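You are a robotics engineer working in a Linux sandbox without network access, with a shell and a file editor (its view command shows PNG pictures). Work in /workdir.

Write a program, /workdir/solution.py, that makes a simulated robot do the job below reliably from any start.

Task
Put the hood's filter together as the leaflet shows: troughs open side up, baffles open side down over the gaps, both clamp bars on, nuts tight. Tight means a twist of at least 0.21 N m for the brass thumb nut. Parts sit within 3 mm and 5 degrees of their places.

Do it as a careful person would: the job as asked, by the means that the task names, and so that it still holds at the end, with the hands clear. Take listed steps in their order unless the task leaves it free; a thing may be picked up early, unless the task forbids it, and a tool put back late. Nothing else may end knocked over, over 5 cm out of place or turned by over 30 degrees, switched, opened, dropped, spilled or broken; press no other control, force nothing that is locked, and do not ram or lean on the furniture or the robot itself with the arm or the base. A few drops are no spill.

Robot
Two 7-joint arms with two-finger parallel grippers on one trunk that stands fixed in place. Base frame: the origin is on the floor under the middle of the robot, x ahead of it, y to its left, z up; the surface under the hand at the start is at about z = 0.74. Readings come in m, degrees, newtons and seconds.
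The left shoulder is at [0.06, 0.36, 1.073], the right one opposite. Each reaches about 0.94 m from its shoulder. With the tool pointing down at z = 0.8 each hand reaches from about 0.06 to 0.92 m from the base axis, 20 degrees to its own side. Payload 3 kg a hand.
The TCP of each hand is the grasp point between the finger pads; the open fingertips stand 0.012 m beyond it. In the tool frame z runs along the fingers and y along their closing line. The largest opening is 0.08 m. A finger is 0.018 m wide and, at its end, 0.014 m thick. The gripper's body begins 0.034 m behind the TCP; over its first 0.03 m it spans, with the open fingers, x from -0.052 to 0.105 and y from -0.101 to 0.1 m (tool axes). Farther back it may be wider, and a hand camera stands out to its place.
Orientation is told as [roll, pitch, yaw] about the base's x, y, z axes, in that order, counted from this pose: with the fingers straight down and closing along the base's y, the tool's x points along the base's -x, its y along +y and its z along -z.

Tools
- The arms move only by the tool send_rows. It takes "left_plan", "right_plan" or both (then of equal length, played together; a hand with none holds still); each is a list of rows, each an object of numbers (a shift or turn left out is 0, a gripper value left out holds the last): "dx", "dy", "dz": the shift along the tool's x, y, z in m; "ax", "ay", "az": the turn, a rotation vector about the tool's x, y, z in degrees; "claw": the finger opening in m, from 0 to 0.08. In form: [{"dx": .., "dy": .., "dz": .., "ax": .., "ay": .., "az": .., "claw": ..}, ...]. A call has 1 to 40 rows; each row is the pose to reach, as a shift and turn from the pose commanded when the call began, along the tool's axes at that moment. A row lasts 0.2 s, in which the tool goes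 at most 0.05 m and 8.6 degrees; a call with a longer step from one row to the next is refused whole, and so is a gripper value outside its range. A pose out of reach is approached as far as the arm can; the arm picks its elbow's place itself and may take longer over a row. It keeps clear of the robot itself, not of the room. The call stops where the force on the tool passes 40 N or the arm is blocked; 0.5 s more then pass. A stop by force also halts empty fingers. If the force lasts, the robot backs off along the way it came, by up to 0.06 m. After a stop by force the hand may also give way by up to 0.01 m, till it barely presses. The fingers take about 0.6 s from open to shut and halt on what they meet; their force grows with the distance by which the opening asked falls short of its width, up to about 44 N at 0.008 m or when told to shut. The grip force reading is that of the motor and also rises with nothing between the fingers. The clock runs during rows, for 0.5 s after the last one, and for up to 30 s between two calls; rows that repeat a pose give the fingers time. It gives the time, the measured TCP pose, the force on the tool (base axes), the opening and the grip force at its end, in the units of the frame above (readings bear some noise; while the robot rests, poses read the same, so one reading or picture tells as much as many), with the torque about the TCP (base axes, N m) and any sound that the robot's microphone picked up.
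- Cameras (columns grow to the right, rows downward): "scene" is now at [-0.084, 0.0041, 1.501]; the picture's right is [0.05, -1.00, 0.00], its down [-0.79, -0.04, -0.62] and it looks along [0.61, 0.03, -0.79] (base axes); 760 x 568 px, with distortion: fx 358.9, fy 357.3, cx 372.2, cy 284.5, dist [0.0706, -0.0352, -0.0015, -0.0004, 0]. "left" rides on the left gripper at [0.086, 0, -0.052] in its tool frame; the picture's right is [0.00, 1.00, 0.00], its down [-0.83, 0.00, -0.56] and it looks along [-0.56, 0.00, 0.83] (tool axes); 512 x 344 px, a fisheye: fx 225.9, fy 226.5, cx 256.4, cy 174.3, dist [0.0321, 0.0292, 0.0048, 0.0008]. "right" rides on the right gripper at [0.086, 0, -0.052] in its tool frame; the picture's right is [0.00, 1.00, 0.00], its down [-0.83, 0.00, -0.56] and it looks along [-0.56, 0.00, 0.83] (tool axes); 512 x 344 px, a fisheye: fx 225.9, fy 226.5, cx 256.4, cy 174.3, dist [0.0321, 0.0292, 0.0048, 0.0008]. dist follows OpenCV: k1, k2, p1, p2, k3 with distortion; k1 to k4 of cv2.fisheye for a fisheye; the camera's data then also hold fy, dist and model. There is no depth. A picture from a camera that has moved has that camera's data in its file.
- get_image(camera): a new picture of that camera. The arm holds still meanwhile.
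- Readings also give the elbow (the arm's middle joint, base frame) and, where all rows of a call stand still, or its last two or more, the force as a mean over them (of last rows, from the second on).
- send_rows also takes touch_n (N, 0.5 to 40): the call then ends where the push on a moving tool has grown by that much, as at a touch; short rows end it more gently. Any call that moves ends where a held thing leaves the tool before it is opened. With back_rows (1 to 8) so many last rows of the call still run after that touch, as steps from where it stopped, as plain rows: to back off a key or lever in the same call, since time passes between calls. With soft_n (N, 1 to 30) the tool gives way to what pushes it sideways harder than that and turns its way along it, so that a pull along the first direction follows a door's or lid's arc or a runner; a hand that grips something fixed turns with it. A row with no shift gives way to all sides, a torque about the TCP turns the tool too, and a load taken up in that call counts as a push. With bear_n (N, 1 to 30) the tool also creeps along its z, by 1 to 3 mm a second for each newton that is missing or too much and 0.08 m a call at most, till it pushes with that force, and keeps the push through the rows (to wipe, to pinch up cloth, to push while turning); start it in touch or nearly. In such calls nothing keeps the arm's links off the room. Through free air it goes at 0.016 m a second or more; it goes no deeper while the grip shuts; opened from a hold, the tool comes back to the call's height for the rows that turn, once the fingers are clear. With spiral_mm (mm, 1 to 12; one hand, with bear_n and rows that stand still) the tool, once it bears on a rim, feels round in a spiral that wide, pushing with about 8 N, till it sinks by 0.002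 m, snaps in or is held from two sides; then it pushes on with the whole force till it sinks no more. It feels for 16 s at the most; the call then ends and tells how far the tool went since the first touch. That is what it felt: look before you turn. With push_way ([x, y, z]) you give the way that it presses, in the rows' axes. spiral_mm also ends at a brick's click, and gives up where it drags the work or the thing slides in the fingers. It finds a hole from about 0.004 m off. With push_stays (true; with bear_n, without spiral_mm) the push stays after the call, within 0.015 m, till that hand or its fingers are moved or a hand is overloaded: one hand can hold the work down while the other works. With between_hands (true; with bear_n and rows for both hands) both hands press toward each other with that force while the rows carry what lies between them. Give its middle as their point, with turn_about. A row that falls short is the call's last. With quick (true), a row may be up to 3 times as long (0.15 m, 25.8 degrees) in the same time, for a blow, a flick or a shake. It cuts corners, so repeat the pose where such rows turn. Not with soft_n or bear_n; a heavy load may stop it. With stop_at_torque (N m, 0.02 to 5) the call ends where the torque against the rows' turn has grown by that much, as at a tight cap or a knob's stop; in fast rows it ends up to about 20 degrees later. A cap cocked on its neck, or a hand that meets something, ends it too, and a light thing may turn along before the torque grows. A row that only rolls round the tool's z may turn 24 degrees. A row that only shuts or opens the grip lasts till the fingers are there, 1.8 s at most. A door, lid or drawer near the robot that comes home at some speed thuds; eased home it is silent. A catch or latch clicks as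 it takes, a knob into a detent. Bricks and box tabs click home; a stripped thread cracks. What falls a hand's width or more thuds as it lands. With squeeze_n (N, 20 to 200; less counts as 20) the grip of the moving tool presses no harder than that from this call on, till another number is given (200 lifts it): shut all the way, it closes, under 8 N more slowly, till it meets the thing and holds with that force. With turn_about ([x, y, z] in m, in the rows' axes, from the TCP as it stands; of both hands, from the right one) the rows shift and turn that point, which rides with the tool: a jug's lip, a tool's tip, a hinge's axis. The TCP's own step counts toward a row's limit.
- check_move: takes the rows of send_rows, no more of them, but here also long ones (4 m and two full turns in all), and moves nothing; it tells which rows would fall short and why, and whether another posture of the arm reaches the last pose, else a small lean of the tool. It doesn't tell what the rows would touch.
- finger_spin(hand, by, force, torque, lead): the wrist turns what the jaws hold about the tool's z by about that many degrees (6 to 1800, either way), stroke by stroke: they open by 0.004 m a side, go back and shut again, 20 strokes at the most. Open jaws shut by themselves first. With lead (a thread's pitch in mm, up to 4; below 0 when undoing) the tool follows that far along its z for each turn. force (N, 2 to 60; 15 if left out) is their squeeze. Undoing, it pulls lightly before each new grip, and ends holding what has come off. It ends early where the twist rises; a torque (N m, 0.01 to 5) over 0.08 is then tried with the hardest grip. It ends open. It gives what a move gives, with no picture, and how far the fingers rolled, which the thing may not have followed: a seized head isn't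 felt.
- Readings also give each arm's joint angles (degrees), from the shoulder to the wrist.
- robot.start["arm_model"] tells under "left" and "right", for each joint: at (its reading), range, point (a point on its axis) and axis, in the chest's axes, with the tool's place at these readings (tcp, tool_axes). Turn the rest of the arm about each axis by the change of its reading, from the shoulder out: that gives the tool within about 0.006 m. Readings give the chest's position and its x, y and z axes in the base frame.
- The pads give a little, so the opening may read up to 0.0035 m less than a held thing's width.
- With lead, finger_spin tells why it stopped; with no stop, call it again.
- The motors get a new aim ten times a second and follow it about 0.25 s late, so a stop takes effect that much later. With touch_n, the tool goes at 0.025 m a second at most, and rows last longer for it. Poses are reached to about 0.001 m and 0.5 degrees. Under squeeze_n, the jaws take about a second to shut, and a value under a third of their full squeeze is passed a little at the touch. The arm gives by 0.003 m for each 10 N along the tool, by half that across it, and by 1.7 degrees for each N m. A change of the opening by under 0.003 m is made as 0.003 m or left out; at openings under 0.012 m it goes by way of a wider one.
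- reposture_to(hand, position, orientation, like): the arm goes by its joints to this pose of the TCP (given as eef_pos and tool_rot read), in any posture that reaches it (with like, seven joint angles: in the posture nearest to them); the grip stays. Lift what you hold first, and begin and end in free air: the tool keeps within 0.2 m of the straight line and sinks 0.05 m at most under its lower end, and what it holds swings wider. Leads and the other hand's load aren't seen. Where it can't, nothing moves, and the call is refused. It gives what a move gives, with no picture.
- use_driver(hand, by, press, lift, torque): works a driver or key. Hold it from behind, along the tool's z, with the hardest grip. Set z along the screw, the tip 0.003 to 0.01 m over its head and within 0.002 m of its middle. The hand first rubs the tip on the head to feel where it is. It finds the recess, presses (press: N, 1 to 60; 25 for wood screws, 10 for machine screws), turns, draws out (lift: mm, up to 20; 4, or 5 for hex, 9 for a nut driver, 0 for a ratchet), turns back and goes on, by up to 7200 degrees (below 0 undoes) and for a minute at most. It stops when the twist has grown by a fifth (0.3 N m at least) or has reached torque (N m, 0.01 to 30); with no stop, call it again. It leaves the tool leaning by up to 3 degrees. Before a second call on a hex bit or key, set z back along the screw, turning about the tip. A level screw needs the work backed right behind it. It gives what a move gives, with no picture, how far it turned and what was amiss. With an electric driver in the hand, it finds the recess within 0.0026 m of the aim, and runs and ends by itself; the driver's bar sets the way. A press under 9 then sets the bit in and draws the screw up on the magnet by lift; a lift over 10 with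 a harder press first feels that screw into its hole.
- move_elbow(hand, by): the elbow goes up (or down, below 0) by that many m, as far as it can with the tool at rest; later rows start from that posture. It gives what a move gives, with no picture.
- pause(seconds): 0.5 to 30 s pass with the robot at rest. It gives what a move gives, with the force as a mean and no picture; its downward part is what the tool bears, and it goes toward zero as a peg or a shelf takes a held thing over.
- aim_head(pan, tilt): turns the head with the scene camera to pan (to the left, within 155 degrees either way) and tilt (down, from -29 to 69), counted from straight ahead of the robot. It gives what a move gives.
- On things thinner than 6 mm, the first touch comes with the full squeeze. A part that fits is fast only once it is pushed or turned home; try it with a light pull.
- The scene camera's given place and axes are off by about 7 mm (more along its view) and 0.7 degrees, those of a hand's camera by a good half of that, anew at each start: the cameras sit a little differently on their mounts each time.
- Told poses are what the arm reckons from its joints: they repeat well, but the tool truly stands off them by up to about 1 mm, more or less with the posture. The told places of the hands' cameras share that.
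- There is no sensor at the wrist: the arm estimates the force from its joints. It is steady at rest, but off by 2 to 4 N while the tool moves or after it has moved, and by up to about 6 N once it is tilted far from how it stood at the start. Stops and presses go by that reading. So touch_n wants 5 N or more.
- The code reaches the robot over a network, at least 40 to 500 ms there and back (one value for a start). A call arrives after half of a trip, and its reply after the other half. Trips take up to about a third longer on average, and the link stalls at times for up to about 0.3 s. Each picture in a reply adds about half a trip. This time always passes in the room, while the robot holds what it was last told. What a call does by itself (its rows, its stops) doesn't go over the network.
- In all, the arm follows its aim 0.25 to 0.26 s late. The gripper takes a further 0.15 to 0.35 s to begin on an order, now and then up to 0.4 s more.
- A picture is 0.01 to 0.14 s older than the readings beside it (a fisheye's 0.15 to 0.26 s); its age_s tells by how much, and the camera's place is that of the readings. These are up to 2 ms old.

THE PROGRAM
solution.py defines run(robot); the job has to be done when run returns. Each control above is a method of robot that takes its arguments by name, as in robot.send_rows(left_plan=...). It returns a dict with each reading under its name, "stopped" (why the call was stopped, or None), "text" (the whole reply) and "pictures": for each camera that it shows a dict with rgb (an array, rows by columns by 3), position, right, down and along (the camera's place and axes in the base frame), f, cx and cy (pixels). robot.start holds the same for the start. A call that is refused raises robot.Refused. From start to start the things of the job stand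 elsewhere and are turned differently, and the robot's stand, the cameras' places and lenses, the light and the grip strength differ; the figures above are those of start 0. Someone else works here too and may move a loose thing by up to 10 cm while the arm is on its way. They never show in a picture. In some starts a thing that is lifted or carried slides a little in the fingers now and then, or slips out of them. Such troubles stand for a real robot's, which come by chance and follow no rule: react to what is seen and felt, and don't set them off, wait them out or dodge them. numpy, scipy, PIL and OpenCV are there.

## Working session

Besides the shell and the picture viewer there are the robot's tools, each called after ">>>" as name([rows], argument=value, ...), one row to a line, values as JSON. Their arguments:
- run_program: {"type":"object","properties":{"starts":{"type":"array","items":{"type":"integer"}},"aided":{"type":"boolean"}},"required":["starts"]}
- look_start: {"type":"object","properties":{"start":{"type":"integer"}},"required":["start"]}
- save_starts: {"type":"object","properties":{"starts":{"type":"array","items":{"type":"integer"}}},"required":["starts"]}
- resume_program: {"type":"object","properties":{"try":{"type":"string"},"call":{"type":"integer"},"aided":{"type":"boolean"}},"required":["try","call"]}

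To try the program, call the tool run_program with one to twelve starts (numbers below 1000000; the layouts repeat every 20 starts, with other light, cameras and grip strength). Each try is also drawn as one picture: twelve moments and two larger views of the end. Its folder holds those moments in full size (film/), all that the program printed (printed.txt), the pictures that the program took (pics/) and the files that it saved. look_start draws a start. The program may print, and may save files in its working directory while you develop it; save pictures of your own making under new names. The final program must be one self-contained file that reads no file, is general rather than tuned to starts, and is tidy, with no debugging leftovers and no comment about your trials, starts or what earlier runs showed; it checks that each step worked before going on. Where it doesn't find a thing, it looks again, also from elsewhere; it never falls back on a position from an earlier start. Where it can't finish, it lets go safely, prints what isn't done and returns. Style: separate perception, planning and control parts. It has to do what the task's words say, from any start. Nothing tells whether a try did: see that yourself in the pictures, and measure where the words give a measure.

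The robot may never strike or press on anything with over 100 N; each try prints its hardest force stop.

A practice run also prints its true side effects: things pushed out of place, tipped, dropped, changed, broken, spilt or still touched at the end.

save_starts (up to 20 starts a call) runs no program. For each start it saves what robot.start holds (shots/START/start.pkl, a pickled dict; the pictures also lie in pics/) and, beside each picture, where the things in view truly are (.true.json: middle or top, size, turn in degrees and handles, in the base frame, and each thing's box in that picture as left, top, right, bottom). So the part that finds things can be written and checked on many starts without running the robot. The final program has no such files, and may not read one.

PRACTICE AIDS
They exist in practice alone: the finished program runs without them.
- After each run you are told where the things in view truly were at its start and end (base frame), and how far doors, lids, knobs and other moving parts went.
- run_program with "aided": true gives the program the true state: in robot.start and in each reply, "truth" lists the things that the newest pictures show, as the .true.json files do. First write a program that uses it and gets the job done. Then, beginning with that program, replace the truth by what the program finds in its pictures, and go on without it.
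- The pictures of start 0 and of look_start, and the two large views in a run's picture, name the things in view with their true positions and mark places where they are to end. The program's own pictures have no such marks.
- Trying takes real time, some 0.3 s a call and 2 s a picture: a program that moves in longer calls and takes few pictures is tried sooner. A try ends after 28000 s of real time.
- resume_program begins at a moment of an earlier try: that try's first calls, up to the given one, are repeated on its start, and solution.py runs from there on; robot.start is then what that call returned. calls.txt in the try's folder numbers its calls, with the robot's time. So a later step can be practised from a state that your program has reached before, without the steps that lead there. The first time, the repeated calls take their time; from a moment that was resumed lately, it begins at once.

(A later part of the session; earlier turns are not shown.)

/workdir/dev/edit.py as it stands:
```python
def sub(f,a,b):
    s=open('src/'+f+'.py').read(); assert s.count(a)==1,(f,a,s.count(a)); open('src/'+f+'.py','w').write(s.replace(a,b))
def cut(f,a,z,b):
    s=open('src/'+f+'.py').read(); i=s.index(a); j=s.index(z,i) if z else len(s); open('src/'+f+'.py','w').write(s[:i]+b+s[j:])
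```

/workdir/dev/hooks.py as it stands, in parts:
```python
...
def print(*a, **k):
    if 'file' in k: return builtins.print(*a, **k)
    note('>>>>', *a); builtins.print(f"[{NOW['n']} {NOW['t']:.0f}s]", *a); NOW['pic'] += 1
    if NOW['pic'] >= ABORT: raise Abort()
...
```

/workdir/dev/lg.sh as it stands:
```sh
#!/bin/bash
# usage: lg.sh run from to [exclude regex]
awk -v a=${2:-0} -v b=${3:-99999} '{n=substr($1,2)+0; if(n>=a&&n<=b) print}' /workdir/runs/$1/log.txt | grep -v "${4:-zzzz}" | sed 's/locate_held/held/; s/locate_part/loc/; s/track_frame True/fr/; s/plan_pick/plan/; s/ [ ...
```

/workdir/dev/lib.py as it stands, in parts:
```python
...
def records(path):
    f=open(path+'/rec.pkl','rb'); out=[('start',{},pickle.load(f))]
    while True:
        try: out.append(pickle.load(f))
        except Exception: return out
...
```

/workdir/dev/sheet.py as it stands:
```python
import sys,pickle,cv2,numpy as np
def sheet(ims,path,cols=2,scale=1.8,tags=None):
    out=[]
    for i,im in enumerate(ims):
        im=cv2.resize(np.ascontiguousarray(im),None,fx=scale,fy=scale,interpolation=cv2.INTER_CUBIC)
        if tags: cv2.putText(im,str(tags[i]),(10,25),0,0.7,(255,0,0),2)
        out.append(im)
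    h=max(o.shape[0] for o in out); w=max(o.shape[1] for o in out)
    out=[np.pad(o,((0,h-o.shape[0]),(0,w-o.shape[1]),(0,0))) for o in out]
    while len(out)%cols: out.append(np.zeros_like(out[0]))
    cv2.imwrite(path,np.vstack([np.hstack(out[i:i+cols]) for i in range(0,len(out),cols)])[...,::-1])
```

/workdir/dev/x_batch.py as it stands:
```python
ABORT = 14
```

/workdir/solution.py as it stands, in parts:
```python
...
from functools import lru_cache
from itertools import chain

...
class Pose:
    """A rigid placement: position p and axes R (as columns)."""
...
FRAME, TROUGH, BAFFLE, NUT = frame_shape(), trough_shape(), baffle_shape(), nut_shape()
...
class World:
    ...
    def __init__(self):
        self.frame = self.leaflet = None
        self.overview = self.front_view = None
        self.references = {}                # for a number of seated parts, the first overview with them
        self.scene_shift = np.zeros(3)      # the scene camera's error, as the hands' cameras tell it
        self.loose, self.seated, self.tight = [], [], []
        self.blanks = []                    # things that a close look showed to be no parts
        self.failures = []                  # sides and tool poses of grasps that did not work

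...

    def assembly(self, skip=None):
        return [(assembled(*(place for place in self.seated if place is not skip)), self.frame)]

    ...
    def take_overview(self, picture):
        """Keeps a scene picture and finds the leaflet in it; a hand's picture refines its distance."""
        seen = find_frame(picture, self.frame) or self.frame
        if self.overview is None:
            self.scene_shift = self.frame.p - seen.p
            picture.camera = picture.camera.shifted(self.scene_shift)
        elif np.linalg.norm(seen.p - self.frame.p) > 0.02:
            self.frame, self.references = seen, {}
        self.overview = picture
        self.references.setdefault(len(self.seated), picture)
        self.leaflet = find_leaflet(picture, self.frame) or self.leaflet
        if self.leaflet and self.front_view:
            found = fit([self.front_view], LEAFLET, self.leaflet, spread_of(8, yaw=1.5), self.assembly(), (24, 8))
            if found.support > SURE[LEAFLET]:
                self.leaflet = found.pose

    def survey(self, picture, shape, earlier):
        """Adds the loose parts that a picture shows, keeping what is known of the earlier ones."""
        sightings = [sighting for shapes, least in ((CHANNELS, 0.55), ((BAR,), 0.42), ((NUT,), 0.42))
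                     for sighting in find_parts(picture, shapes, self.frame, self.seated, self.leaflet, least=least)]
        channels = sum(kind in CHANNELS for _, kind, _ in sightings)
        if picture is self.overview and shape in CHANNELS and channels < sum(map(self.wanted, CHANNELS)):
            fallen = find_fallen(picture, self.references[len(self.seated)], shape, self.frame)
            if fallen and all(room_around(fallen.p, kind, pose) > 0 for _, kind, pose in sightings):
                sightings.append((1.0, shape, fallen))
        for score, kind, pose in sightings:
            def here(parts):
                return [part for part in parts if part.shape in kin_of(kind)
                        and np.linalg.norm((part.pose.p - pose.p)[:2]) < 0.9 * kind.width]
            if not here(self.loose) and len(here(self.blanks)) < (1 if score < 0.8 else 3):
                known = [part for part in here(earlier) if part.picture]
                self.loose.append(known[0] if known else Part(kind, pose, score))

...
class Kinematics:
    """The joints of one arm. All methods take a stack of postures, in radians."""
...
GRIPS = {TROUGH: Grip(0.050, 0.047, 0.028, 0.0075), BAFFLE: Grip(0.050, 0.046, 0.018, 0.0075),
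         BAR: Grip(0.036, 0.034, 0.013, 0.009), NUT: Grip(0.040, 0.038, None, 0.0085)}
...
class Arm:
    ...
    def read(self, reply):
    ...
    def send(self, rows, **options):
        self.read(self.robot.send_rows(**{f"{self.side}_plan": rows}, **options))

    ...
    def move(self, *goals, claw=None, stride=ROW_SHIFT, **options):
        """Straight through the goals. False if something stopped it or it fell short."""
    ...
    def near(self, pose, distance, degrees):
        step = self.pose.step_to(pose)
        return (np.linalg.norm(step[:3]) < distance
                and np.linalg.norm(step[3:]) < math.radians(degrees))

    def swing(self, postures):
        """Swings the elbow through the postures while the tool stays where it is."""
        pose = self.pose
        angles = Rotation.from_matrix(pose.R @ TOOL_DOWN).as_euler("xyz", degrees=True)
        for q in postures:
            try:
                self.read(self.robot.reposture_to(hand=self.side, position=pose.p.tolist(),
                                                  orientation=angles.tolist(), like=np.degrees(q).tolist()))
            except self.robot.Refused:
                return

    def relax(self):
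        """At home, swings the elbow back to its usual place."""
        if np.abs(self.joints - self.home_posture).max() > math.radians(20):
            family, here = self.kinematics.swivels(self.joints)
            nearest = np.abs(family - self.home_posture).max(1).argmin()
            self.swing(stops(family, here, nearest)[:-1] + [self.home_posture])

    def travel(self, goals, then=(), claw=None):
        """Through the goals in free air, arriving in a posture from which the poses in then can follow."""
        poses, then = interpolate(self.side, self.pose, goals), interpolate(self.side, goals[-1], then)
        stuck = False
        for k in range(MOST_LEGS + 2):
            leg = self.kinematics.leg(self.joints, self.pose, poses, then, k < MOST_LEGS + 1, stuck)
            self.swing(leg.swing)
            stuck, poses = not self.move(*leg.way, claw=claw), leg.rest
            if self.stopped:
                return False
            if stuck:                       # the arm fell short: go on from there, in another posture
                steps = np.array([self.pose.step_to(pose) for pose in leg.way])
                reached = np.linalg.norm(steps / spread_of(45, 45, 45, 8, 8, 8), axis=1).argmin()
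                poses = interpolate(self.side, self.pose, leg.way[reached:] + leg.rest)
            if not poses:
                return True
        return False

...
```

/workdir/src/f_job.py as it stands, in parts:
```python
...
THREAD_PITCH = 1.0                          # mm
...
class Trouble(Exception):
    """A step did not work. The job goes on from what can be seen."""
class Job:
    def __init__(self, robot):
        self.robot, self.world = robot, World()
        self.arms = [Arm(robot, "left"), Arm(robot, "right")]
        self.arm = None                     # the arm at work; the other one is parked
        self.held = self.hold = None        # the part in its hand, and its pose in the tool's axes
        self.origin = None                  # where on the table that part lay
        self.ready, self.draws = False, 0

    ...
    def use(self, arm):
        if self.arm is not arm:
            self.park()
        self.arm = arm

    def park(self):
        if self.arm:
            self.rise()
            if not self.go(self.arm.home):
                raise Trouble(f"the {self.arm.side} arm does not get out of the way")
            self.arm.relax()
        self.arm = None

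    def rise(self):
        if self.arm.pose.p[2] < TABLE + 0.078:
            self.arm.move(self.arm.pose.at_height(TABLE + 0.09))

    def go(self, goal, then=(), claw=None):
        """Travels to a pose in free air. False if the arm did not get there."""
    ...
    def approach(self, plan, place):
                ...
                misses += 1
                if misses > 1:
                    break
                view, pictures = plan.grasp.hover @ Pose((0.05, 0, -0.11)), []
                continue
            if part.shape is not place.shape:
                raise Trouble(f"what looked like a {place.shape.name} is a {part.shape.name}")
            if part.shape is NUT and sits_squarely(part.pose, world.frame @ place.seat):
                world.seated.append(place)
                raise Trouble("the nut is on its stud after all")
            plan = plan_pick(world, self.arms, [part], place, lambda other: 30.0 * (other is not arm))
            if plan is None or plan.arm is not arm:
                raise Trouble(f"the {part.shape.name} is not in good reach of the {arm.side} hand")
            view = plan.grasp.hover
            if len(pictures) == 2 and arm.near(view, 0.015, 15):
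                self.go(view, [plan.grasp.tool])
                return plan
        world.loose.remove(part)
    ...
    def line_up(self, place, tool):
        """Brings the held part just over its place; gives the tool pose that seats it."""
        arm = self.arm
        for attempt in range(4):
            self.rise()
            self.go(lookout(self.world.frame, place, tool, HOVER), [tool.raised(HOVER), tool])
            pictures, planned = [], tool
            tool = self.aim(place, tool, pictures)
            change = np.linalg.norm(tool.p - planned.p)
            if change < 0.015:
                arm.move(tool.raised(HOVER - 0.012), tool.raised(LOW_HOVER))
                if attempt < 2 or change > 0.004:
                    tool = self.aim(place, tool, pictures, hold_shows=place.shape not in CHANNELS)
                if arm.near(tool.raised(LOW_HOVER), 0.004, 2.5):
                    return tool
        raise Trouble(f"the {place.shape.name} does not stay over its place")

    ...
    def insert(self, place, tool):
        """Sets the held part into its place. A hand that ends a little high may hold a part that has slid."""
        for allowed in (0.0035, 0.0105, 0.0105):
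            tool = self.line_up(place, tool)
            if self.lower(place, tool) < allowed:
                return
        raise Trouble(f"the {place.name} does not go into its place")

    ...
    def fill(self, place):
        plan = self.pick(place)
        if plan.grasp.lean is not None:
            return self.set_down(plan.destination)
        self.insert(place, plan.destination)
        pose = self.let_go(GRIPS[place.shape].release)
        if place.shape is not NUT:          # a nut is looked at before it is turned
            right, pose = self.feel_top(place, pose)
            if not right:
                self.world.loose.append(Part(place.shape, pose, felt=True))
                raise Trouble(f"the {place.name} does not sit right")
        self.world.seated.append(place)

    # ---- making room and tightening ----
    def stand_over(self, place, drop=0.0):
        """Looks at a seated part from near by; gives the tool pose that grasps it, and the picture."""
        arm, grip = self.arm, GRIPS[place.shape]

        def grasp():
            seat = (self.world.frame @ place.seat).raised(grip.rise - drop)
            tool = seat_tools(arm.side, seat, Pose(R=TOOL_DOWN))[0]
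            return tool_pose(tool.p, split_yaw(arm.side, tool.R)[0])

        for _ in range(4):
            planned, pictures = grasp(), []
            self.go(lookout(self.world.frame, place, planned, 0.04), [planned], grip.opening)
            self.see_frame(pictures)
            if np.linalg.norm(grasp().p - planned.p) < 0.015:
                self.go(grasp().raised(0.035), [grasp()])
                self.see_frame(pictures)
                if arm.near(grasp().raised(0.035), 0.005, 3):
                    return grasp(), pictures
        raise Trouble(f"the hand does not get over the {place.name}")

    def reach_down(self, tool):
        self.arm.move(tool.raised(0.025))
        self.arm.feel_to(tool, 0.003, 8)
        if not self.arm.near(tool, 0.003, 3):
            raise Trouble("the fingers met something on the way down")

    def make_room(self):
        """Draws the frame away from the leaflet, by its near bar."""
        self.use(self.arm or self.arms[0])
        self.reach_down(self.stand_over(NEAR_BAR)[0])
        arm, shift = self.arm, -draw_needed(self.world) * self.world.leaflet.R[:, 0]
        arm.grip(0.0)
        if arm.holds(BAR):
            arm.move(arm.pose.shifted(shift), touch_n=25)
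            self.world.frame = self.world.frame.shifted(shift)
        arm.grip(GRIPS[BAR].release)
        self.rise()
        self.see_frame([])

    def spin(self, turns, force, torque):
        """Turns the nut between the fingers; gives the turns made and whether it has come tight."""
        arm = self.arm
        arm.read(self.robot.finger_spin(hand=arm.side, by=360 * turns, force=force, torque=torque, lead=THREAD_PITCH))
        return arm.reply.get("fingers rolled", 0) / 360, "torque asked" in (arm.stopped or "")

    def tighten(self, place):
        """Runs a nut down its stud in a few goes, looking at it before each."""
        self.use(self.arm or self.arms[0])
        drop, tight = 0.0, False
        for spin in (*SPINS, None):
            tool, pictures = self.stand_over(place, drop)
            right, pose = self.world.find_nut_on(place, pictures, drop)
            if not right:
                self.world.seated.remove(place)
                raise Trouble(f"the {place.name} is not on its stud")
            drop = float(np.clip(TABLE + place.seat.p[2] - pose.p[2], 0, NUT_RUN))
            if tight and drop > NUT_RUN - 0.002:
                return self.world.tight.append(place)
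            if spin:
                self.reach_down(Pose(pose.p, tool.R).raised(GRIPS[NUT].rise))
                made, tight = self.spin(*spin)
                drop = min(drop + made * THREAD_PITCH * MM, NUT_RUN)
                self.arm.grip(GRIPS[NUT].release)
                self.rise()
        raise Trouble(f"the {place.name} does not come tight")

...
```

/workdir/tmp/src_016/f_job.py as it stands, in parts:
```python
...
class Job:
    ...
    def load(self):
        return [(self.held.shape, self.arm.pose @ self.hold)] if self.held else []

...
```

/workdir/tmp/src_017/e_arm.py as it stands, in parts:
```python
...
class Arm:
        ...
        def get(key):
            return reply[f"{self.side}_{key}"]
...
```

```bash
cd /workdir; df -h . /tmp | head; free -m; du -sh runs tmp shots pics; ls -la runs | tail -14; for d in runs/018*; do echo $d $(ls $d | tr '\n' ' ') $(tail -1 $d/log.txt 2>/dev/null | cut -c1-80); done
```

```text
Filesystem      Size  Used Avail Use% Mounted on
/dev/vda        252G  6.4G   75G   8% /
/dev/vda        252G  6.4G   75G   8% /
               total        used        free      shared  buff/cache   available
Mem:            3984         364        3380          13         471        3620
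Swap:              0           0           0
4.8G	runs
139M	tmp
67M	shots
4.0K	pics
drwxr-xr-x  4 agent agent 4096 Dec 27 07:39 017_start7
drwxr-xr-x  4 agent agent 4096 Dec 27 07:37 017_start9
drwxr-xr-x  4 agent agent 4096 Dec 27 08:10 018_start20
drwxr-xr-x  4 agent agent 4096 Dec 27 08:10 018_start21
drwxr-xr-x  4 agent agent 4096 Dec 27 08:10 018_start22
drwxr-xr-x  4 agent agent 4096 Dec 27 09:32 018_start25
drwxr-xr-x  4 agent agent 4096 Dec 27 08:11 018_start26
drwxr-xr-x  4 agent agent 4096 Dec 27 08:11 018_start27
drwxr-xr-x  4 agent agent 4096 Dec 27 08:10 018_start28
drwxr-xr-x  4 agent agent 4096 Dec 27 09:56 018_start31
drwxr-xr-x  4 agent agent 4096 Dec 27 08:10 018_start32
drwxr-xr-x  4 agent agent 4096 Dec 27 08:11 018_start33
drwxr-xr-x  4 agent agent 4096 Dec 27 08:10 018_start35
drwxr-xr-x  4 agent agent 4096 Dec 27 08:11 018_start36
runs/018_start20 log.txt pics printed.txt rec.pkl solution.py states.txt [289 512s] grip 0.013 -> 0.013 at (448.5,20.5,840.2|0.5,-0.1,-84.9)
runs/018_start21 log.txt pics printed.txt rec.pkl solution.py states.txt [320 484s] plan_pick left bar (407.5,32.5,772.0|0.0,0.0,87.0) cost 0/23 lean Non
runs/018_start22 log.txt pics printed.txt rec.pkl solution.py states.txt [295 517s] plan_pick left bar (377.7,130.9,773.0|0.0,0.0,89.6) cost 0/6 lean Non
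runs/018_start25 calls.txt film film.png log.txt pics printed.txt rec.pkl solution.py states.txt [472 1209s] >>>> The filter is assembled.
runs/018_start26 log.txt pics printed.txt rec.pkl solution.py states.txt [265 458s] plan_pick right bar (375.0,82.5,772.0|0.0,0.0,87.0) cost 0/20 lean No
runs/018_start27 log.txt pics printed.txt rec.pkl solution.py states.txt [295 476s] plan_pick right bar (342.6,23.1,773.0|0.0,0.0,91.3) cost 0/3 lean Non
runs/018_start28 log.txt pics printed.txt rec.pkl solution.py states.txt [279 531s] locate_held bar (0.2,-0.0,8.6|0.2,0.1,0.0) err 0.3,0.3,0.6 /-0.0 T0,7
runs/018_start31 calls.txt film film.png log.txt pics printed.txt rec.pkl solution.py states.txt [1239 2053s] >>>> Trying again: the left arm does not get out of the way.
runs/018_start32 log.txt pics printed.txt rec.pkl solution.py states.txt [270 538s] plan_pick left bar (375.0,-14.2,773.0|0.0,0.0,-86.3) cost 0/4 lean No
runs/018_start33 log.txt pics printed.txt rec.pkl solution.py states.txt [307 478s] ==== far bar
runs/018_start35 log.txt pics printed.txt rec.pkl solution.py states.txt [281 514s] plan_pick left bar (375.0,80.0,772.0|0.0,0.0,-90.0) cost 0/22 lean No
runs/018_start36 log.txt pics printed.txt rec.pkl solution.py states.txt [297 485s] track_frame True n1 (650.6,33.8,740.4|0.0,0.1,3.0) sup 0.70|0.70|0.65
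```

```bash
cd /workdir && ls -la --time-style=full-iso runs/018*/log.txt | cut -c24-; echo; ls -la --time-style=full-iso runs/017*/log.txt | cut -c24-; for s in 20 21 22 26 33; do tail -2 runs/018_start$s/log.txt | cut -c1-200; tail -3 runs/018_start$s/printed.txt; done; uptime; dmesg 2>/dev/null | tail -5
```

```text
t  14436 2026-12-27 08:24:47.354422963 +0000 runs/018_start20/log.txt
t  17255 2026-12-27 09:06:57.362309343 +0000 runs/018_start21/log.txt
t  15846 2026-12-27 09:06:55.110309444 +0000 runs/018_start22/log.txt
t  24131 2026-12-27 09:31:07.950244198 +0000 runs/018_start25/log.txt
t  13157 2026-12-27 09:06:57.670309329 +0000 runs/018_start26/log.txt
t  15401 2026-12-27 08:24:32.774423617 +0000 runs/018_start27/log.txt
t  14740 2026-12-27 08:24:36.214423463 +0000 runs/018_start28/log.txt
t 200489 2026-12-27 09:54:11.378182070 +0000 runs/018_start31/log.txt
t  13510 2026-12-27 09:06:53.858309500 +0000 runs/018_start32/log.txt
t  14500 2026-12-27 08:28:18.710413471 +0000 runs/018_start33/log.txt
t  14283 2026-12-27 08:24:20.610424164 +0000 runs/018_start35/log.txt
t  15516 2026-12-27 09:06:53.754309505 +0000 runs/018_start36/log.txt

t 19627 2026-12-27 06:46:06.866688845 +0000 runs/017_start0/log.txt
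t 31968 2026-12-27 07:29:35.162571709 +0000 runs/017_start10/log.txt
t 23040 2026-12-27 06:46:07.702688808 +0000 runs/017_start13/log.txt
t 32299 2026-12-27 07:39:25.798545185 +0000 runs/017_start14/log.txt
t 27839 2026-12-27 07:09:47.706625037 +0000 runs/017_start16/log.txt
t 32935 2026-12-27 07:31:05.402567657 +0000 runs/017_start17/log.txt
t 30806 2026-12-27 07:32:37.554563518 +0000 runs/017_start18/log.txt
t 34472 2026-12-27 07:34:04.334559621 +0000 runs/017_start19/log.txt
t 32661 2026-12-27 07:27:50.650576403 +0000 runs/017_start3/log.txt
t 37304 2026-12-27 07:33:09.078562103 +0000 runs/017_start4/log.txt
t 30240 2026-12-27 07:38:12.058548496 +0000 runs/017_start7/log.txt
t 35021 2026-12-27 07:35:57.610554534 +0000 runs/017_start9/log.txt
[287 509s] grip 0.034 -> 0.0339 at (448.5,20.2,779.9|0.4,0.0,-84.9)
[289 512s] grip 0.013 -> 0.013 at (448.5,20.5,840.2|0.5,-0.1,-84.9)
[320 484s] survey bar0.88(0.41,0.03)
[320 484s] plan_pick left bar (407.5,32.5,772.0|0.0,0.0,87.0) cost 0/23 lean None to (737.7,34.6,779.5|-0.0,-0.1,-89.8)
[254 391s] Trying again: the baffle slipped out of the fingers.
[295 517s] locate_part bar n2 (377.7,130.9,764.0|0.0,0.0,-90.4) sup 0.72|0.64|0.87/152 err -0.3,0.9,0.0 /-0.4 T0,764
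[295 517s] plan_pick left bar (377.7,130.9,773.0|0.0,0.0,89.6) cost 0/6 lean None to (694.2,113.7,779.1|-0.0,0.2,-97.7)
[265 458s] survey bar0.87(0.38,0.08) bar0.86(0.43,0.08)
[265 458s] plan_pick right bar (375.0,82.5,772.0|0.0,0.0,87.0) cost 0/20 lean None to (503.3,91.2,779.2|0.0,0.1,90.8)
[307 478s] feel_top near bar True excess 0.4
[307 478s] ==== far bar
 09:56:56 up 10:33,  0 users,  load average: 0.15, 0.09, 0.97
```

```bash
cd /workdir && W=230 dev/lg.sh 018_start31 520 660 | tail -40
```

```text
[637] move fell short (-23.7,-.4,5.4,.1,-.2,-71.6) {'claw': .04} q [146.0, -81.0, -98.0, 120.0, -87.0, 78.0, -209.0]
[638]    send_rows left hand out of reach, approached as far as the arm can: row 1 (row 1: joint 7 at its end (1 is at the shoulder); short by .003 m and 8.0 degrees)
[638] move fell short (-23.7,-.4,5.4,.1,-.2,-71.6) {'claw': .04} q [146.0, -81.0, -98.0, 120.0, -87.0, 78.0, -209.0]
[639]    send_rows left hand out of reach, approached as far as the arm can: row 1 (row 1: joint 7 at its end (1 is at the shoulder); short by .003 m and 8.0 degrees)
[639] move fell short (-23.8,-.4,5.4,.1,-.2,-71.6) {'claw': .04} q [146.0, -81.0, -98.0, 120.0, -87.0, 78.0, -209.0]
[640]    send_rows left hand out of reach, approached as far as the arm can: row 1 (row 1: joint 7 at its end (1 is at the shoulder); short by .003 m and 8.0 degrees)
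[640] move fell short (-23.7,-.4,5.4,.1,-.2,-71.6) {'claw': .04} q [146.0, -81.0, -98.0, 120.0, -87.0, 78.0, -209.0]
[641]    send_rows left hand out of reach, approached as far as the arm can: row 1 (row 1: joint 7 at its end (1 is at the shoulder); short by .003 m and 8.0 degrees)
[641] move fell short (-23.7,-.4,5.4,.1,-.2,-71.6) {'claw': .04} q [146.0, -81.0, -98.0, 120.0, -87.0, 78.0, -209.0]
[643] fr n1 (595.8,1.6,741.0|.2,-.0,-5.5) sup .63|.63|.64/424 err .8,-.4,1.0 /-.5 T0,761
[644]    send_rows left hand out of reach, approached as far as the arm can: row 1 (row 1: joint 7 at its end (1 is at the shoulder); short by .002 m and 8.0 degrees)
[644] move fell short (14.3,-.4,.4,.1,-.2,-71.6) {'claw': None} q [146.0, -81.0, -98.0, 120.0, -87.0, 78.0, -209.0]
[645]    send_rows left hand out of reach, approached as far as the arm can: row 1 (row 1: joint 7 at its end (1 is at the shoulder); short by .002 m and 8.0 degrees)
[645] move fell short (14.2,-.4,.4,.1,-.2,-71.6) {'claw': None} q [146.0, -81.0, -98.0, 120.0, -87.0, 78.0, -209.0]
[646]    send_rows left hand out of reach, approached as far as the arm can: row 1 (row 1: joint 7 at its end (1 is at the shoulder); short by .001 m and 8.0 degrees)
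[646] move fell short (14.3,-.4,.4,.1,-.2,-71.6) {'claw': None} q [146.0, -81.0, -98.0, 120.0, -87.0, 78.0, -209.0]
[647]    send_rows left hand out of reach, approached as far as the arm can: row 1 (row 1: joint 7 at its end (1 is at the shoulder); short by .002 m and 8.0 degrees)
[647] move fell short (14.3,-.4,.4,.1,-.2,-71.6) {'claw': None} q [146.0, -81.0, -98.0, 120.0, -87.0, 78.0, -209.0]
[648]    send_rows left hand out of reach, approached as far as the arm can: row 1 (row 1: joint 7 at its end (1 is at the shoulder); short by .002 m and 8.0 degrees)
[648] move fell short (14.3,-.4,.4,.1,-.2,-71.6) {'claw': None} q [146.0, -81.0, -98.0, 120.0, -87.0, 78.0, -209.0]
[649]    send_rows left hand out of reach, approached as far as the arm can: row 1 (row 1: joint 7 at its end (1 is at the shoulder); short by .002 m and 8.0 degrees)
[649] move fell short (14.3,-.4,.4,.1,-.2,-71.6) {'claw': None} q [146.0, -81.0, -98.0, 120.0, -87.0, 78.0, -209.0]
[651] fr n2 (595.8,1.6,741.0|.2,-.0,-5.5) sup .63|.63|.64/424 err .8,-.4,1.0 /-.5 T0,761
[651] >>>> Trying again: the hand does not get over the near nut.
[651] ==== near nut
[652]    send_rows left hand out of reach, approached as far as the arm can: row 1 (row 1: joint 7 at its end (1 is at the shoulder); short by .003 m and 8.0 degrees)
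[652] move fell short (-23.7,-.4,5.4,.1,-.2,-71.6) {'claw': .04} q [146.0, -81.0, -98.0, 120.0, -87.0, 78.0, -209.0]
[653]    send_rows left hand out of reach, approached as far as the arm can: row 1 (row 1: joint 7 at its end (1 is at the shoulder); short by .003 m and 8.0 degrees)
[653] move fell short (-23.7,-.4,5.4,.1,-.2,-71.6) {'claw': .04} q [146.0, -81.0, -98.0, 120.0, -87.0, 78.0, -209.0]
[654]    send_rows left hand out of reach, approached as far as the arm can: row 1 (row 1: joint 7 at its end (1 is at the shoulder); short by .003 m and 8.0 degrees)
[654] move fell short (-23.7,-.4,5.4,.1,-.2,-71.6) {'claw': .04} q [146.0, -81.0, -98.0, 120.0, -87.0, 78.0, -209.0]
[655]    send_rows left hand out of reach, approached as far as the arm can: row 1 (row 1: joint 7 at its end (1 is at the shoulder); short by .003 m and 8.0 degrees)
[655] move fell short (-23.7,-.4,5.4,.1,-.2,-71.6) {'claw': .04} q [146.0, -81.0, -98.0, 120.0, -87.0, 78.0, -209.0]
[656]    send_rows left hand out of reach, approached as far as the arm can: row 1 (row 1: joint 7 at its end (1 is at the shoulder); short by .003 m and 8.0 degrees)
[656] move fell short (-23.7,-.4,5.4,.1,-.2,-71.6) {'claw': .04} q [146.0, -81.0, -98.0, 120.0, -87.0, 78.0, -209.0]
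[657]    send_rows left hand out of reach, approached as far as the arm can: row 1 (row 1: joint 7 at its end (1 is at the shoulder); short by .003 m and 8.0 degrees)
[657] move fell short (-23.7,-.4,5.4,.1,-.2,-71.6) {'claw': .04} q [146.0, -81.0, -98.0, 120.0, -87.0, 78.0, -209.0]
[659] fr n1 (595.8,1.7,741.0|.2,-.0,-5.5) sup .63|.63|.65/424 err .8,-.3,1.0 /-.5 T0,761
[660]    send_rows left hand out of reach, approached as far as the arm can: row 1 (row 1: joint 7 at its end (1 is at the shoulder); short by .002 m and 8.0 degrees)
[660] move fell short (14.3,-.5,.4,.1,-.2,-71.6) {'claw': None} q [146.0, -81.0, -98.0, 120.0, -87.0, 78.0, -209.0]
```

```bash
cd /workdir && W=200 dev/lg.sh 018_start31 470 575 'send_rows left hand out' | head -40; python - <<'E'
import sys; sys.path.insert(0,'dev')
from lib import *
R=records('runs/018_start31')
for n in range(440,530):
    name,k,r=R[n]
    if name in('finger_spin','reposture_to') or n>518 and name!='get_image': print(n,name,np.round(r['left_tool_rot']),np.round(r['left_joint angles']), r.get('fingers rolled'))
print(R[0][2]['arm_model']['left']['range'])
E
```

```text
[473] fr n1 (595.4,-.3,741.1|.0,.2,-3.5) sup .69|.69|.69/423 err .4,-.3,1.1 /-.5 T0,761
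[473] held nut (-2.4,.0,7.5|-.2,.1,.2) err 1.9,.5,.1 /36.2 T1,847 sup .69|.69|.69/78,.69|.69|.68/78
[476] fr n2 (595.5,-.2,741.4|.0,.2,-3.5) sup .62|.56|.62/433 err .5,-.2,1.4 /-.5 T0,761
[476] held nut (-2.3,.0,7.5|-.2,.1,.2) err 1.4,.4,.2 /35.7 T0,813 sup .63|.63|.57/78,.63|.63|.57/78
[480]    send_rows the left tool went since the first touch: [.0025, .0033, -.001]
[480] lower near nut -1.6 rest (-2.8,3.5,1.6,.1,-.2,-.8) w .0262 F [-2.8, 5.4, 6.5]
[481] grip .038 -> .0382 at (502.4,8.9,794.6|-.3,-.1,-2.5)
[482] ==== near nut
[486] fr n1 (597.2,-.2,741.5|.2,.2,-5.2) sup .66|.66|.65/427 err 1.2,-1.2,1.5 /-.2 T0,761
[489] fr n2 (597.6,-.1,741.6|.2,.1,-5.2) sup .62|.60|.62/429 err 1.6,-1.1,1.6 /-.2 T0,761
[489] find_nut_on near nut True (-.3,.7,-.5,.1,1.4,.0) drop .0 sup .70|.70|.68/77 err .8,-.0,1.3 /33.8 T0,787
[492]    finger_spin fingers rolled: 360.0 / strokes: 3
[493] grip .038 -> .0382 at (503.0,9.2,795.7|-.4,.1,174.5)
[500] fr n1 (597.3,-.1,741.4|.1,.1,-5.4) sup .65|.65|.64/431 err 1.3,-1.1,1.4 /-.4 T0,761
[503] fr n2 (597.4,.2,741.5|.2,.1,-5.2) sup .63|.62|.63/432 err 1.4,-.8,1.5 /-.2 T0,761
[503] find_nut_on near nut True (-.4,.6,-1.2,1.1,1.4,.0) drop 1.0 sup .68|.72|.68/78 err .5,.3,1.5 /34.8 T0,786
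[506]    finger_spin fingers rolled: 1080.0 / strokes: 7
[507] grip .038 -> .0382 at (502.4,10.0,791.8|-.4,.7,174.2)
[513] fr n1 (596.5,.9,741.2|.1,.2,-5.6) sup .67|.67|.65/433 err .5,-1.1,1.2 /-.6 T0,761
[517] fr n2 (596.4,1.0,741.4|.2,.1,-5.5) sup .64|.62|.63/433 err .4,-1.0,1.4 /-.5 T0,761
[517] find_nut_on near nut True (-1.1,.2,-3.5,2.0,1.5,.0) drop 3.0 sup .71|.70|.67/78 err -.2,.2,2.1 /36.5 T0,783
[520]    finger_spin fingers rolled: 848.0 / strokes: 8 / stopped: the twist at the wrist rose to the torque asked for
[521] grip .038 -> .0382 at (501.4,10.7,792.1|-.1,-.2,108.7)
[525] move fell short (-23.0,.3,1.8,.1,-.2,-71.5) {'claw': .04} q [146.0, -81.0, -98.0, 120.0, -87.0, 78.0, -209.0]
[526] move fell short (-23.0,.1,1.7,.1,-.2,-71.6) {'claw': .04} q [146.0, -81.0, -98.0, 120.0, -87.0, 78.0, -209.0]
[527] move fell short (-22.9,.1,1.7,.1,-.2,-71.6) {'claw': .04} q [146.0, -81.0, -98.0, 120.0, -87.0, 78.0, -209.0]
[528] move fell short (-22.9,.1,1.7,.1,-.2,-71.6) {'claw': .04} q [146.0, -81.0, -98.0, 120.0, -87.0, 78.0, -209.0]
[529] move fell short (-22.9,.1,1.7,.1,-.2,-71.6) {'claw': .04} q [146.0, -81.0, -98.0, 120.0, -87.0, 78.0, -209.0]
[531] fr n1 (595.8,1.6,741.0|.2,-.0,-5.5) sup .63|.63|.64/424 err .8,-.4,1.0 /-.5 T0,761
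[532] move fell short (14.3,-.4,-3.9,.1,-.2,-71.6) {'claw': None} q [146.0, -81.0, -98.0, 120.0, -87.0, 78.0, -209.0]
[533] move fell short (14.3,-.4,-3.9,.1,-.2,-71.6) {'claw': None} q [146.0, -81.0, -98.0, 120.0, -87.0, 78.0, -209.0]
[534] move fell short (14.3,-.4,-3.9,.1,-.2,-71.6) {'claw': None} q [146.0, -81.0, -98.0, 120.0, -87.0, 78.0, -209.0]
[535] move fell short (14.3,-.4,-3.9,.1,-.2,-71.6) {'claw': None} q [146.0, -81.0, -98.0, 120.0, -87.0, 78.0, -209.0]
[536] move fell short (14.3,-.4,-3.9,.1,-.2,-71.6) {'claw': None} q [146.0, -81.0, -98.0, 120.0, -87.0, 78.0, -209.0]
[537] move fell short (14.3,-.4,-3.9,.1,-.2,-71.6) {'claw': None} q [146.0, -81.0, -98.0, 120.0, -87.0, 78.0, -209.0]
[539] fr n2 (595.8,1.6,741.0|.2,-.0,-5.5) sup .63|.62|.64/424 err .8,-.4,1.0 /-.5 T0,761
[540] move fell short (-23.7,-.4,1.1,.1,-.2,-71.6) {'claw': .04} q [146.0, -81.0, -98.0, 120.0, -87.0, 78.0, -209.0]
[541] move fell short (-23.7,-.4,1.1,.1,-.2,-71.6) {'claw': .04} q [146.0, -81.0, -98.0, 120.0, -87.0, 78.0, -209.0]
[542] move fell short (-23.7,-.4,1.1,.1,-.2,-71.6) {'claw': .04} q [146.0, -81.0, -98.0, 120.0, -87.0, 78.0, -209.0]
[543] move fell short (-23.7,-.4,1.1,.1,-.2,-71.6) {'claw': .04} q [146.0, -81.0, -98.0, 120.0, -87.0, 78.0, -209.0]
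441 finger_spin [  -0.    0. -118.] [ 15.  55.  20.  80. -23.  50. -77.] 233.0
453 reposture_to [-0.  0. -0.] [ 20. -23. -50. 150. -23.  48. -12.] None
454 reposture_to [-0.  0. -0.] [ 40. -40. -69. 148. -44.  58.   3.] None
455 reposture_to [-0. -0. -0.] [ 51. -66. -74. 145. -64.  79.  17.] None
470 reposture_to [ 0. -0. -8.] [ 141.  -55. -104.  132.  -71.   58.   76.] None
483 reposture_to [-0. -0. -3.] [ 150.  -62. -106.  119.  -70.   64.   77.] None
492 finger_spin [ -0.   0. 174.] [ 152.  -70. -109.  117.  -80.   65. -103.] 360.0
497 reposture_to [ 0.  0. -6.] [ 149.  -62. -106.  124.  -73.   62.   79.] None
506 finger_spin [ -0.   1. 174.] [ 153.  -67. -112.  117.  -79.   62. -103.] 1080.0
509 reposture_to [ -0.   1. 174.] [ 150.  -69. -105.  118.  -78.   68. -103.] None
514 reposture_to [ 0. -0. -5.] [ 149.  -62. -107.  124.  -73.   62.   80.] None
519 send_rows [ 0.  0. -6.] [ 154.  -66. -112.  117.  -75.   60.   76.] None
520 finger_spin [ -0.  -0. 109.] [ 152.  -70. -110.  117.  -80.   64. -168.] 848.0
521 send_rows [ -0.  -0. 109.] [ 152.  -70. -110.  117.  -80.   64. -168.] None
522 send_rows [ -0.  -0. 109.] [ 150.  -68. -106.  118.  -76.   67. -169.] None
523 send_rows [-0. -0. 78.] [ 149.  -69. -104.  120.  -78.   68. -198.] None
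524 reposture_to [-0. -0. 78.] [ 148.  -73. -102.  120.  -81.   71. -198.] None
525 send_rows [-0. -0. 66.] [ 146.  -81.  -98.  120.  -87.   78. -209.] None
526 send_rows [-0. -0. 66.] [ 146.  -81.  -98.  120.  -87.   78. -209.] None
527 send_rows [-0. -0. 66.] [ 146.  -81.  -98.  120.  -87.   78. -209.] None
528 send_rows [-0. -0. 66.] [ 146.  -81.  -98.  120.  -87.   78. -209.] None
529 send_rows [-0. -0. 66.] [ 146.  -81.  -98.  120.  -87.   78. -209.] None
[[-164.0, 164.0], [-99.0, 99.0], [-164.0, 164.0], [6.0, 174.0], [-164.0, 164.0], [-33.0, 179.0], [-209.0, 119.0]]
```

```bash
cd /workdir && python - <<'E'
import sys; sys.path.insert(0,'dev')
from edit import *
sub('c_world','''        self.overview = self.front_view = None
        self.references = {}                # for a number of seated parts, the first overview with them
''','''        self.overview = self.front_view = None
        self.reference = None               # the first overview since the frame last moved or took a part
''')
sub('c_world','''            self.frame, self.references = seen, {}
        self.overview = picture
        self.references.setdefault(len(self.seated), picture)
''','''            self.frame, self.reference = seen, None
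        self.overview, self.reference = picture, self.reference or picture
''')
sub('c_world','self.references[len(self.seated)]','self.reference')
sub('c_world','''    def assembly(self, skip=None):''','''    def note_seated(self, place):
        self.seated.append(place)
        self.reference = None

    def assembly(self, skip=None):''')
sub('f_job','''                world.seated.append(place)
''','''                world.note_seated(place)
''')
sub('f_job','''        self.world.seated.append(place)
''','''        self.world.note_seated(place)
''')
sub('e_arm','''    def travel(self, goals''','''    def unwind(self, wrist):
        """Rolls the hand about its fingers till the last joint is back at this angle, in radians."""
        sense = self.kinematics.axes[6] @ self.kinematics.tool.R[:, 2]
        for _ in range(3):
            roll = float(np.clip(sense * math.degrees(wrist - self.joints[6]), -160, 160))
            if abs(roll) > 10:
                self.send([{"az": float(az)} for az in np.linspace(0, roll, math.ceil(abs(roll) / 16) + 1)[1:]])

    def travel(self, goals''')
sub('e_arm','''    def swing(self, postures):
        """Swings the elbow through the postures while the tool stays where it is."""
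        pose = self.pose
''','''    def swing(self, postures, pose=None):
        """Goes through the postures by the joints, with the tool at a pose or where it is."""
        pose = pose or self.pose
''')
sub('f_job','''            if not self.go(self.arm.home):
                raise Trouble(f"the {self.arm.side} arm does not get out of the way")
            self.arm.relax()
''','''            arm = self.arm
            if not self.go(arm.home) and arm.move(Pose((0.45, arm.pose.p[1], 1.0), arm.pose.R)):
                arm.swing([arm.home_posture], arm.home)
            if not arm.near(arm.home, 0.03, 15):
                raise Trouble(f"the {arm.side} arm does not get out of the way")
            arm.relax()
''')
sub('f_job','''            self.rise()
            arm = self.arm
            if not self.go(arm.home)''','''            arm = self.arm
            self.rise()
            if not self.go(arm.home)''')
sub('f_job','''        arm, grip = self.arm, GRIPS[place.shape]

        def grasp''','''        self.use(self.arm or next(self.turns))
        arm, grip = self.arm, GRIPS[place.shape]

        def grasp''')
sub('f_job','''                    return grasp(), pictures
        raise''','''                    return grasp(), pictures
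        self.park()
        raise''')
sub('f_job','''        self.use(self.arm or self.arms[0])
        self.reach_down(self.stand''','''        self.reach_down(self.stand''')
sub('f_job','''        self.use(self.arm or self.arms[0])
        drop, tight''','''        drop, tight''')
sub('f_job','''        self.arm = None                     # the arm at work; the other one is parked
''','''        self.arm = None                     # the arm at work; the other one is parked
        self.turns = cycle(self.arms)       # whose turn it is where either arm will do
''')
sub('a_head','import chain','import chain, cycle')
cut('f_job','    def spin(self','    def tighten','''    def spin(self, turns, force, torque):
        """Turns the nut between the fingers and leaves it; gives the turns made and whether it has come tight."""
        arm, wrist = self.arm, self.arm.joints[6]
        arm.read(self.robot.finger_spin(hand=arm.side, by=360 * turns, force=force, torque=torque, lead=THREAD_PITCH))
        made, tight = arm.reply.get("fingers rolled", 0) / 360, "torque asked" in (arm.stopped or "")
        arm.grip(GRIPS[NUT].release)
        self.rise()
        arm.unwind(wrist)
        return made, tight

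''')
sub('f_job','''                self.arm.grip(GRIPS[NUT].release)
                self.rise()
        raise Trouble(f"the {place.name} does not come''','''        raise Trouble(f"the {place.name} does not come''')
E
cat dev/edit.py; grep -n "def spin" -A32 src/f_job.py; dev/build.sh dev/x_batch.py; python - <<'E'
import sys; sys.path.insert(0,'dev')
from lib import *
st=pickle.load(open('runs/018_start31/rec.pkl','rb'))
for s in('left','right'):
    k=Kinematics(st,s); print(k.axes[6]@k.tool.R[:,2])
E
OMP_NUM_THREADS=1 python dev/mem.py runs/018_start25 solution.py
```

```text
def sub(f,a,b):
    s=open('src/'+f+'.py').read(); assert s.count(a)==1,(f,a,s.count(a)); open('src/'+f+'.py','w').write(s.replace(a,b))
def cut(f,a,z,b):
    s=open('src/'+f+'.py').read(); i=s.index(a); j=s.index(z,i) if z else len(s); open('src/'+f+'.py','w').write(s[:i]+b+s[j:])
379:    def spin(self, turns, force, torque):
380-        """Turns the nut between the fingers and leaves it; gives the turns made and whether it has come tight."""
381-        arm, wrist = self.arm, self.arm.joints[6]
382-        arm.read(self.robot.finger_spin(hand=arm.side, by=360 * turns, force=force, torque=torque, lead=THREAD_PITCH))
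383-        made, tight = arm.reply.get("fingers rolled", 0) / 360, "torque asked" in (arm.stopped or "")
384-        arm.grip(GRIPS[NUT].release)
385-        self.rise()
386-        arm.unwind(wrist)
387-        return made, tight
388-
389-    def tighten(self, place):
390-        """Runs a nut down its stud in a few goes, looking at it before each."""
391-        drop, tight = 0.0, False
392-        for spin in (*SPINS, None):
393-            tool, pictures = self.stand_over(place, drop)
394-            right, pose = self.world.find_nut_on(place, pictures, drop)
395-            if not right:
396-                self.world.seated.remove(place)
397-                raise Trouble(f"the {place.name} is not on its stud")
398-            drop = float(np.clip(TABLE + place.seat.p[2] - pose.p[2], 0, NUT_RUN))
399-            if tight and drop > NUT_RUN - 0.002:
400-                return self.world.tight.append(place)
401-            if spin:
402-                self.reach_down(Pose(pose.p, tool.R).raised(GRIPS[NUT].rise))
403-                made, tight = self.spin(*spin)
404-                drop = min(drop + made * THREAD_PITCH * MM, NUT_RUN)
405-        raise Trouble(f"the {place.name} does not come tight")
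406-
407-    # ---- the whole job ----
408-
409-    def recover(self):
410-        """Frees the hand after a step that did not work."""
411-        if self.held and self.arm.holds(self.held.shape):
1998 solution.py
-1.0000017649987247
1.000000020000003
base 100
40 rss 171 peak 180 cpu 13
80 rss 174 peak 180 cpu 22
120 rss 178 peak 180 cpu 30
160 rss 179 peak 180 cpu 43
200 rss 172 peak 180 cpu 55
240 rss 176 peak 180 cpu 64
280 rss 177 peak 180 cpu 71
320 rss 177 peak 180 cpu 79
360 rss 193 peak 193 cpu 86
```

```bash
cd /workdir && for s in 20 21 22 25 26 27 28 31 32 33 35 36; do echo "== $s"; grep -h ">>>>\|fell short\|REFUSED" runs/018_start$s/log.txt | grep -v "get over the near nut" | head -5 | cut -c1-170; done; grep -h finger_spin runs/018_start25/log.txt runs/018_start31/log.txt | cut -c1-120
```

```text
== 20
== 21
[253 390s] move fell short (-37.5,-93.1,-0.3,-3.7,-0.1,-24.7) {'claw': None} q [32.0, 34.0, -11.0, 109.0, 16.0, 38.0, -15.0]
[254 391s] >>>> Trying again: the baffle slipped out of the fingers.
== 22
== 25
[472 1209s] >>>> The filter is assembled.
== 26
== 27
[214 352s] move fell short (37.8,2.2,7.8,1.4,-2.6,0.1) {'claw': 0.05} q [64.0, -52.0, -100.0, 162.0, -84.0, 49.0, -52.0]
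[215 353s] move fell short (37.8,2.0,7.7,1.4,-2.6,0.1) {'claw': 0.05} q [64.0, -52.0, -100.0, 162.0, -84.0, 49.0, -52.0]
[216 353s] move fell short (37.8,2.0,7.6,1.4,-2.6,0.1) {'claw': 0.05} q [64.0, -52.0, -100.0, 162.0, -84.0, 49.0, -52.0]
[217 354s] move fell short (37.8,2.0,7.6,1.4,-2.6,0.1) {'claw': 0.05} q [64.0, -52.0, -100.0, 162.0, -84.0, 49.0, -52.0]
[218 355s] move fell short (37.8,2.0,7.6,1.4,-2.6,0.1) {'claw': 0.05} q [64.0, -52.0, -100.0, 162.0, -84.0, 49.0, -52.0]
== 28
== 31
[43 85s] move fell short (0.2,0.0,0.5,-0.2,-0.2,-0.0) {} q [10.0, 31.0, 1.0, 114.0, -0.0, 34.0, -50.0]
[44 87s] >>>> Trying again: the trough slipped out of the fingers.
[525 1404s] move fell short (-23.0,0.3,1.8,0.1,-0.2,-71.5) {'claw': 0.04} q [146.0, -81.0, -98.0, 120.0, -87.0, 78.0, -209.0]
[526 1405s] move fell short (-23.0,0.1,1.7,0.1,-0.2,-71.6) {'claw': 0.04} q [146.0, -81.0, -98.0, 120.0, -87.0, 78.0, -209.0]
[527 1406s] move fell short (-22.9,0.1,1.7,0.1,-0.2,-71.6) {'claw': 0.04} q [146.0, -81.0, -98.0, 120.0, -87.0, 78.0, -209.0]
== 32
== 33
== 35
[172 320s] move fell short (-39.2,-248.6,-3.8,0.6,-0.1,-68.4) {'claw': None} q [37.0, 24.0, -14.0, 128.0, 12.0, 29.0, -55.0]
[173 321s] >>>> Trying again: the baffle slipped out of the fingers.
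== 36
[96 168s] >>>> Trying again: what looked like a trough is a baffle.
[369 732s]    finger_spin fingers rolled: 360.0 / strokes: 3
[381 819s]    finger_spin fingers rolled: 1080.0 / strokes: 7
[393 917s]    finger_spin fingers rolled: 978.0 / strokes: 8 / stopped: the twist at the wrist rose to the torque asked 
[438 1026s]    finger_spin fingers rolled: 360.0 / strokes: 3
[450 1112s]    finger_spin fingers rolled: 1080.0 / strokes: 7
[462 1186s]    finger_spin fingers rolled: 764.0 / strokes: 6 / stopped: the twist at the wrist rose to the torque asked
[394 848s]    finger_spin fingers rolled: 360.0 / strokes: 3
[406 931s]    finger_spin fingers rolled: 1080.0 / strokes: 7
[418 1015s]    finger_spin fingers rolled: 1080.0 / strokes: 7
[430 1067s]    finger_spin fingers rolled: 360.0 / strokes: 4
[441 1120s]    finger_spin fingers rolled: 233.0 / strokes: 6 / stopped: the twist at the wrist rose to the torque asked
[492 1228s]    finger_spin fingers rolled: 360.0 / strokes: 3
[506 1312s]    finger_spin fingers rolled: 1080.0 / strokes: 7
[520 1398s]    finger_spin fingers rolled: 848.0 / strokes: 8 / stopped: the twist at the wrist rose to the torque asked
```

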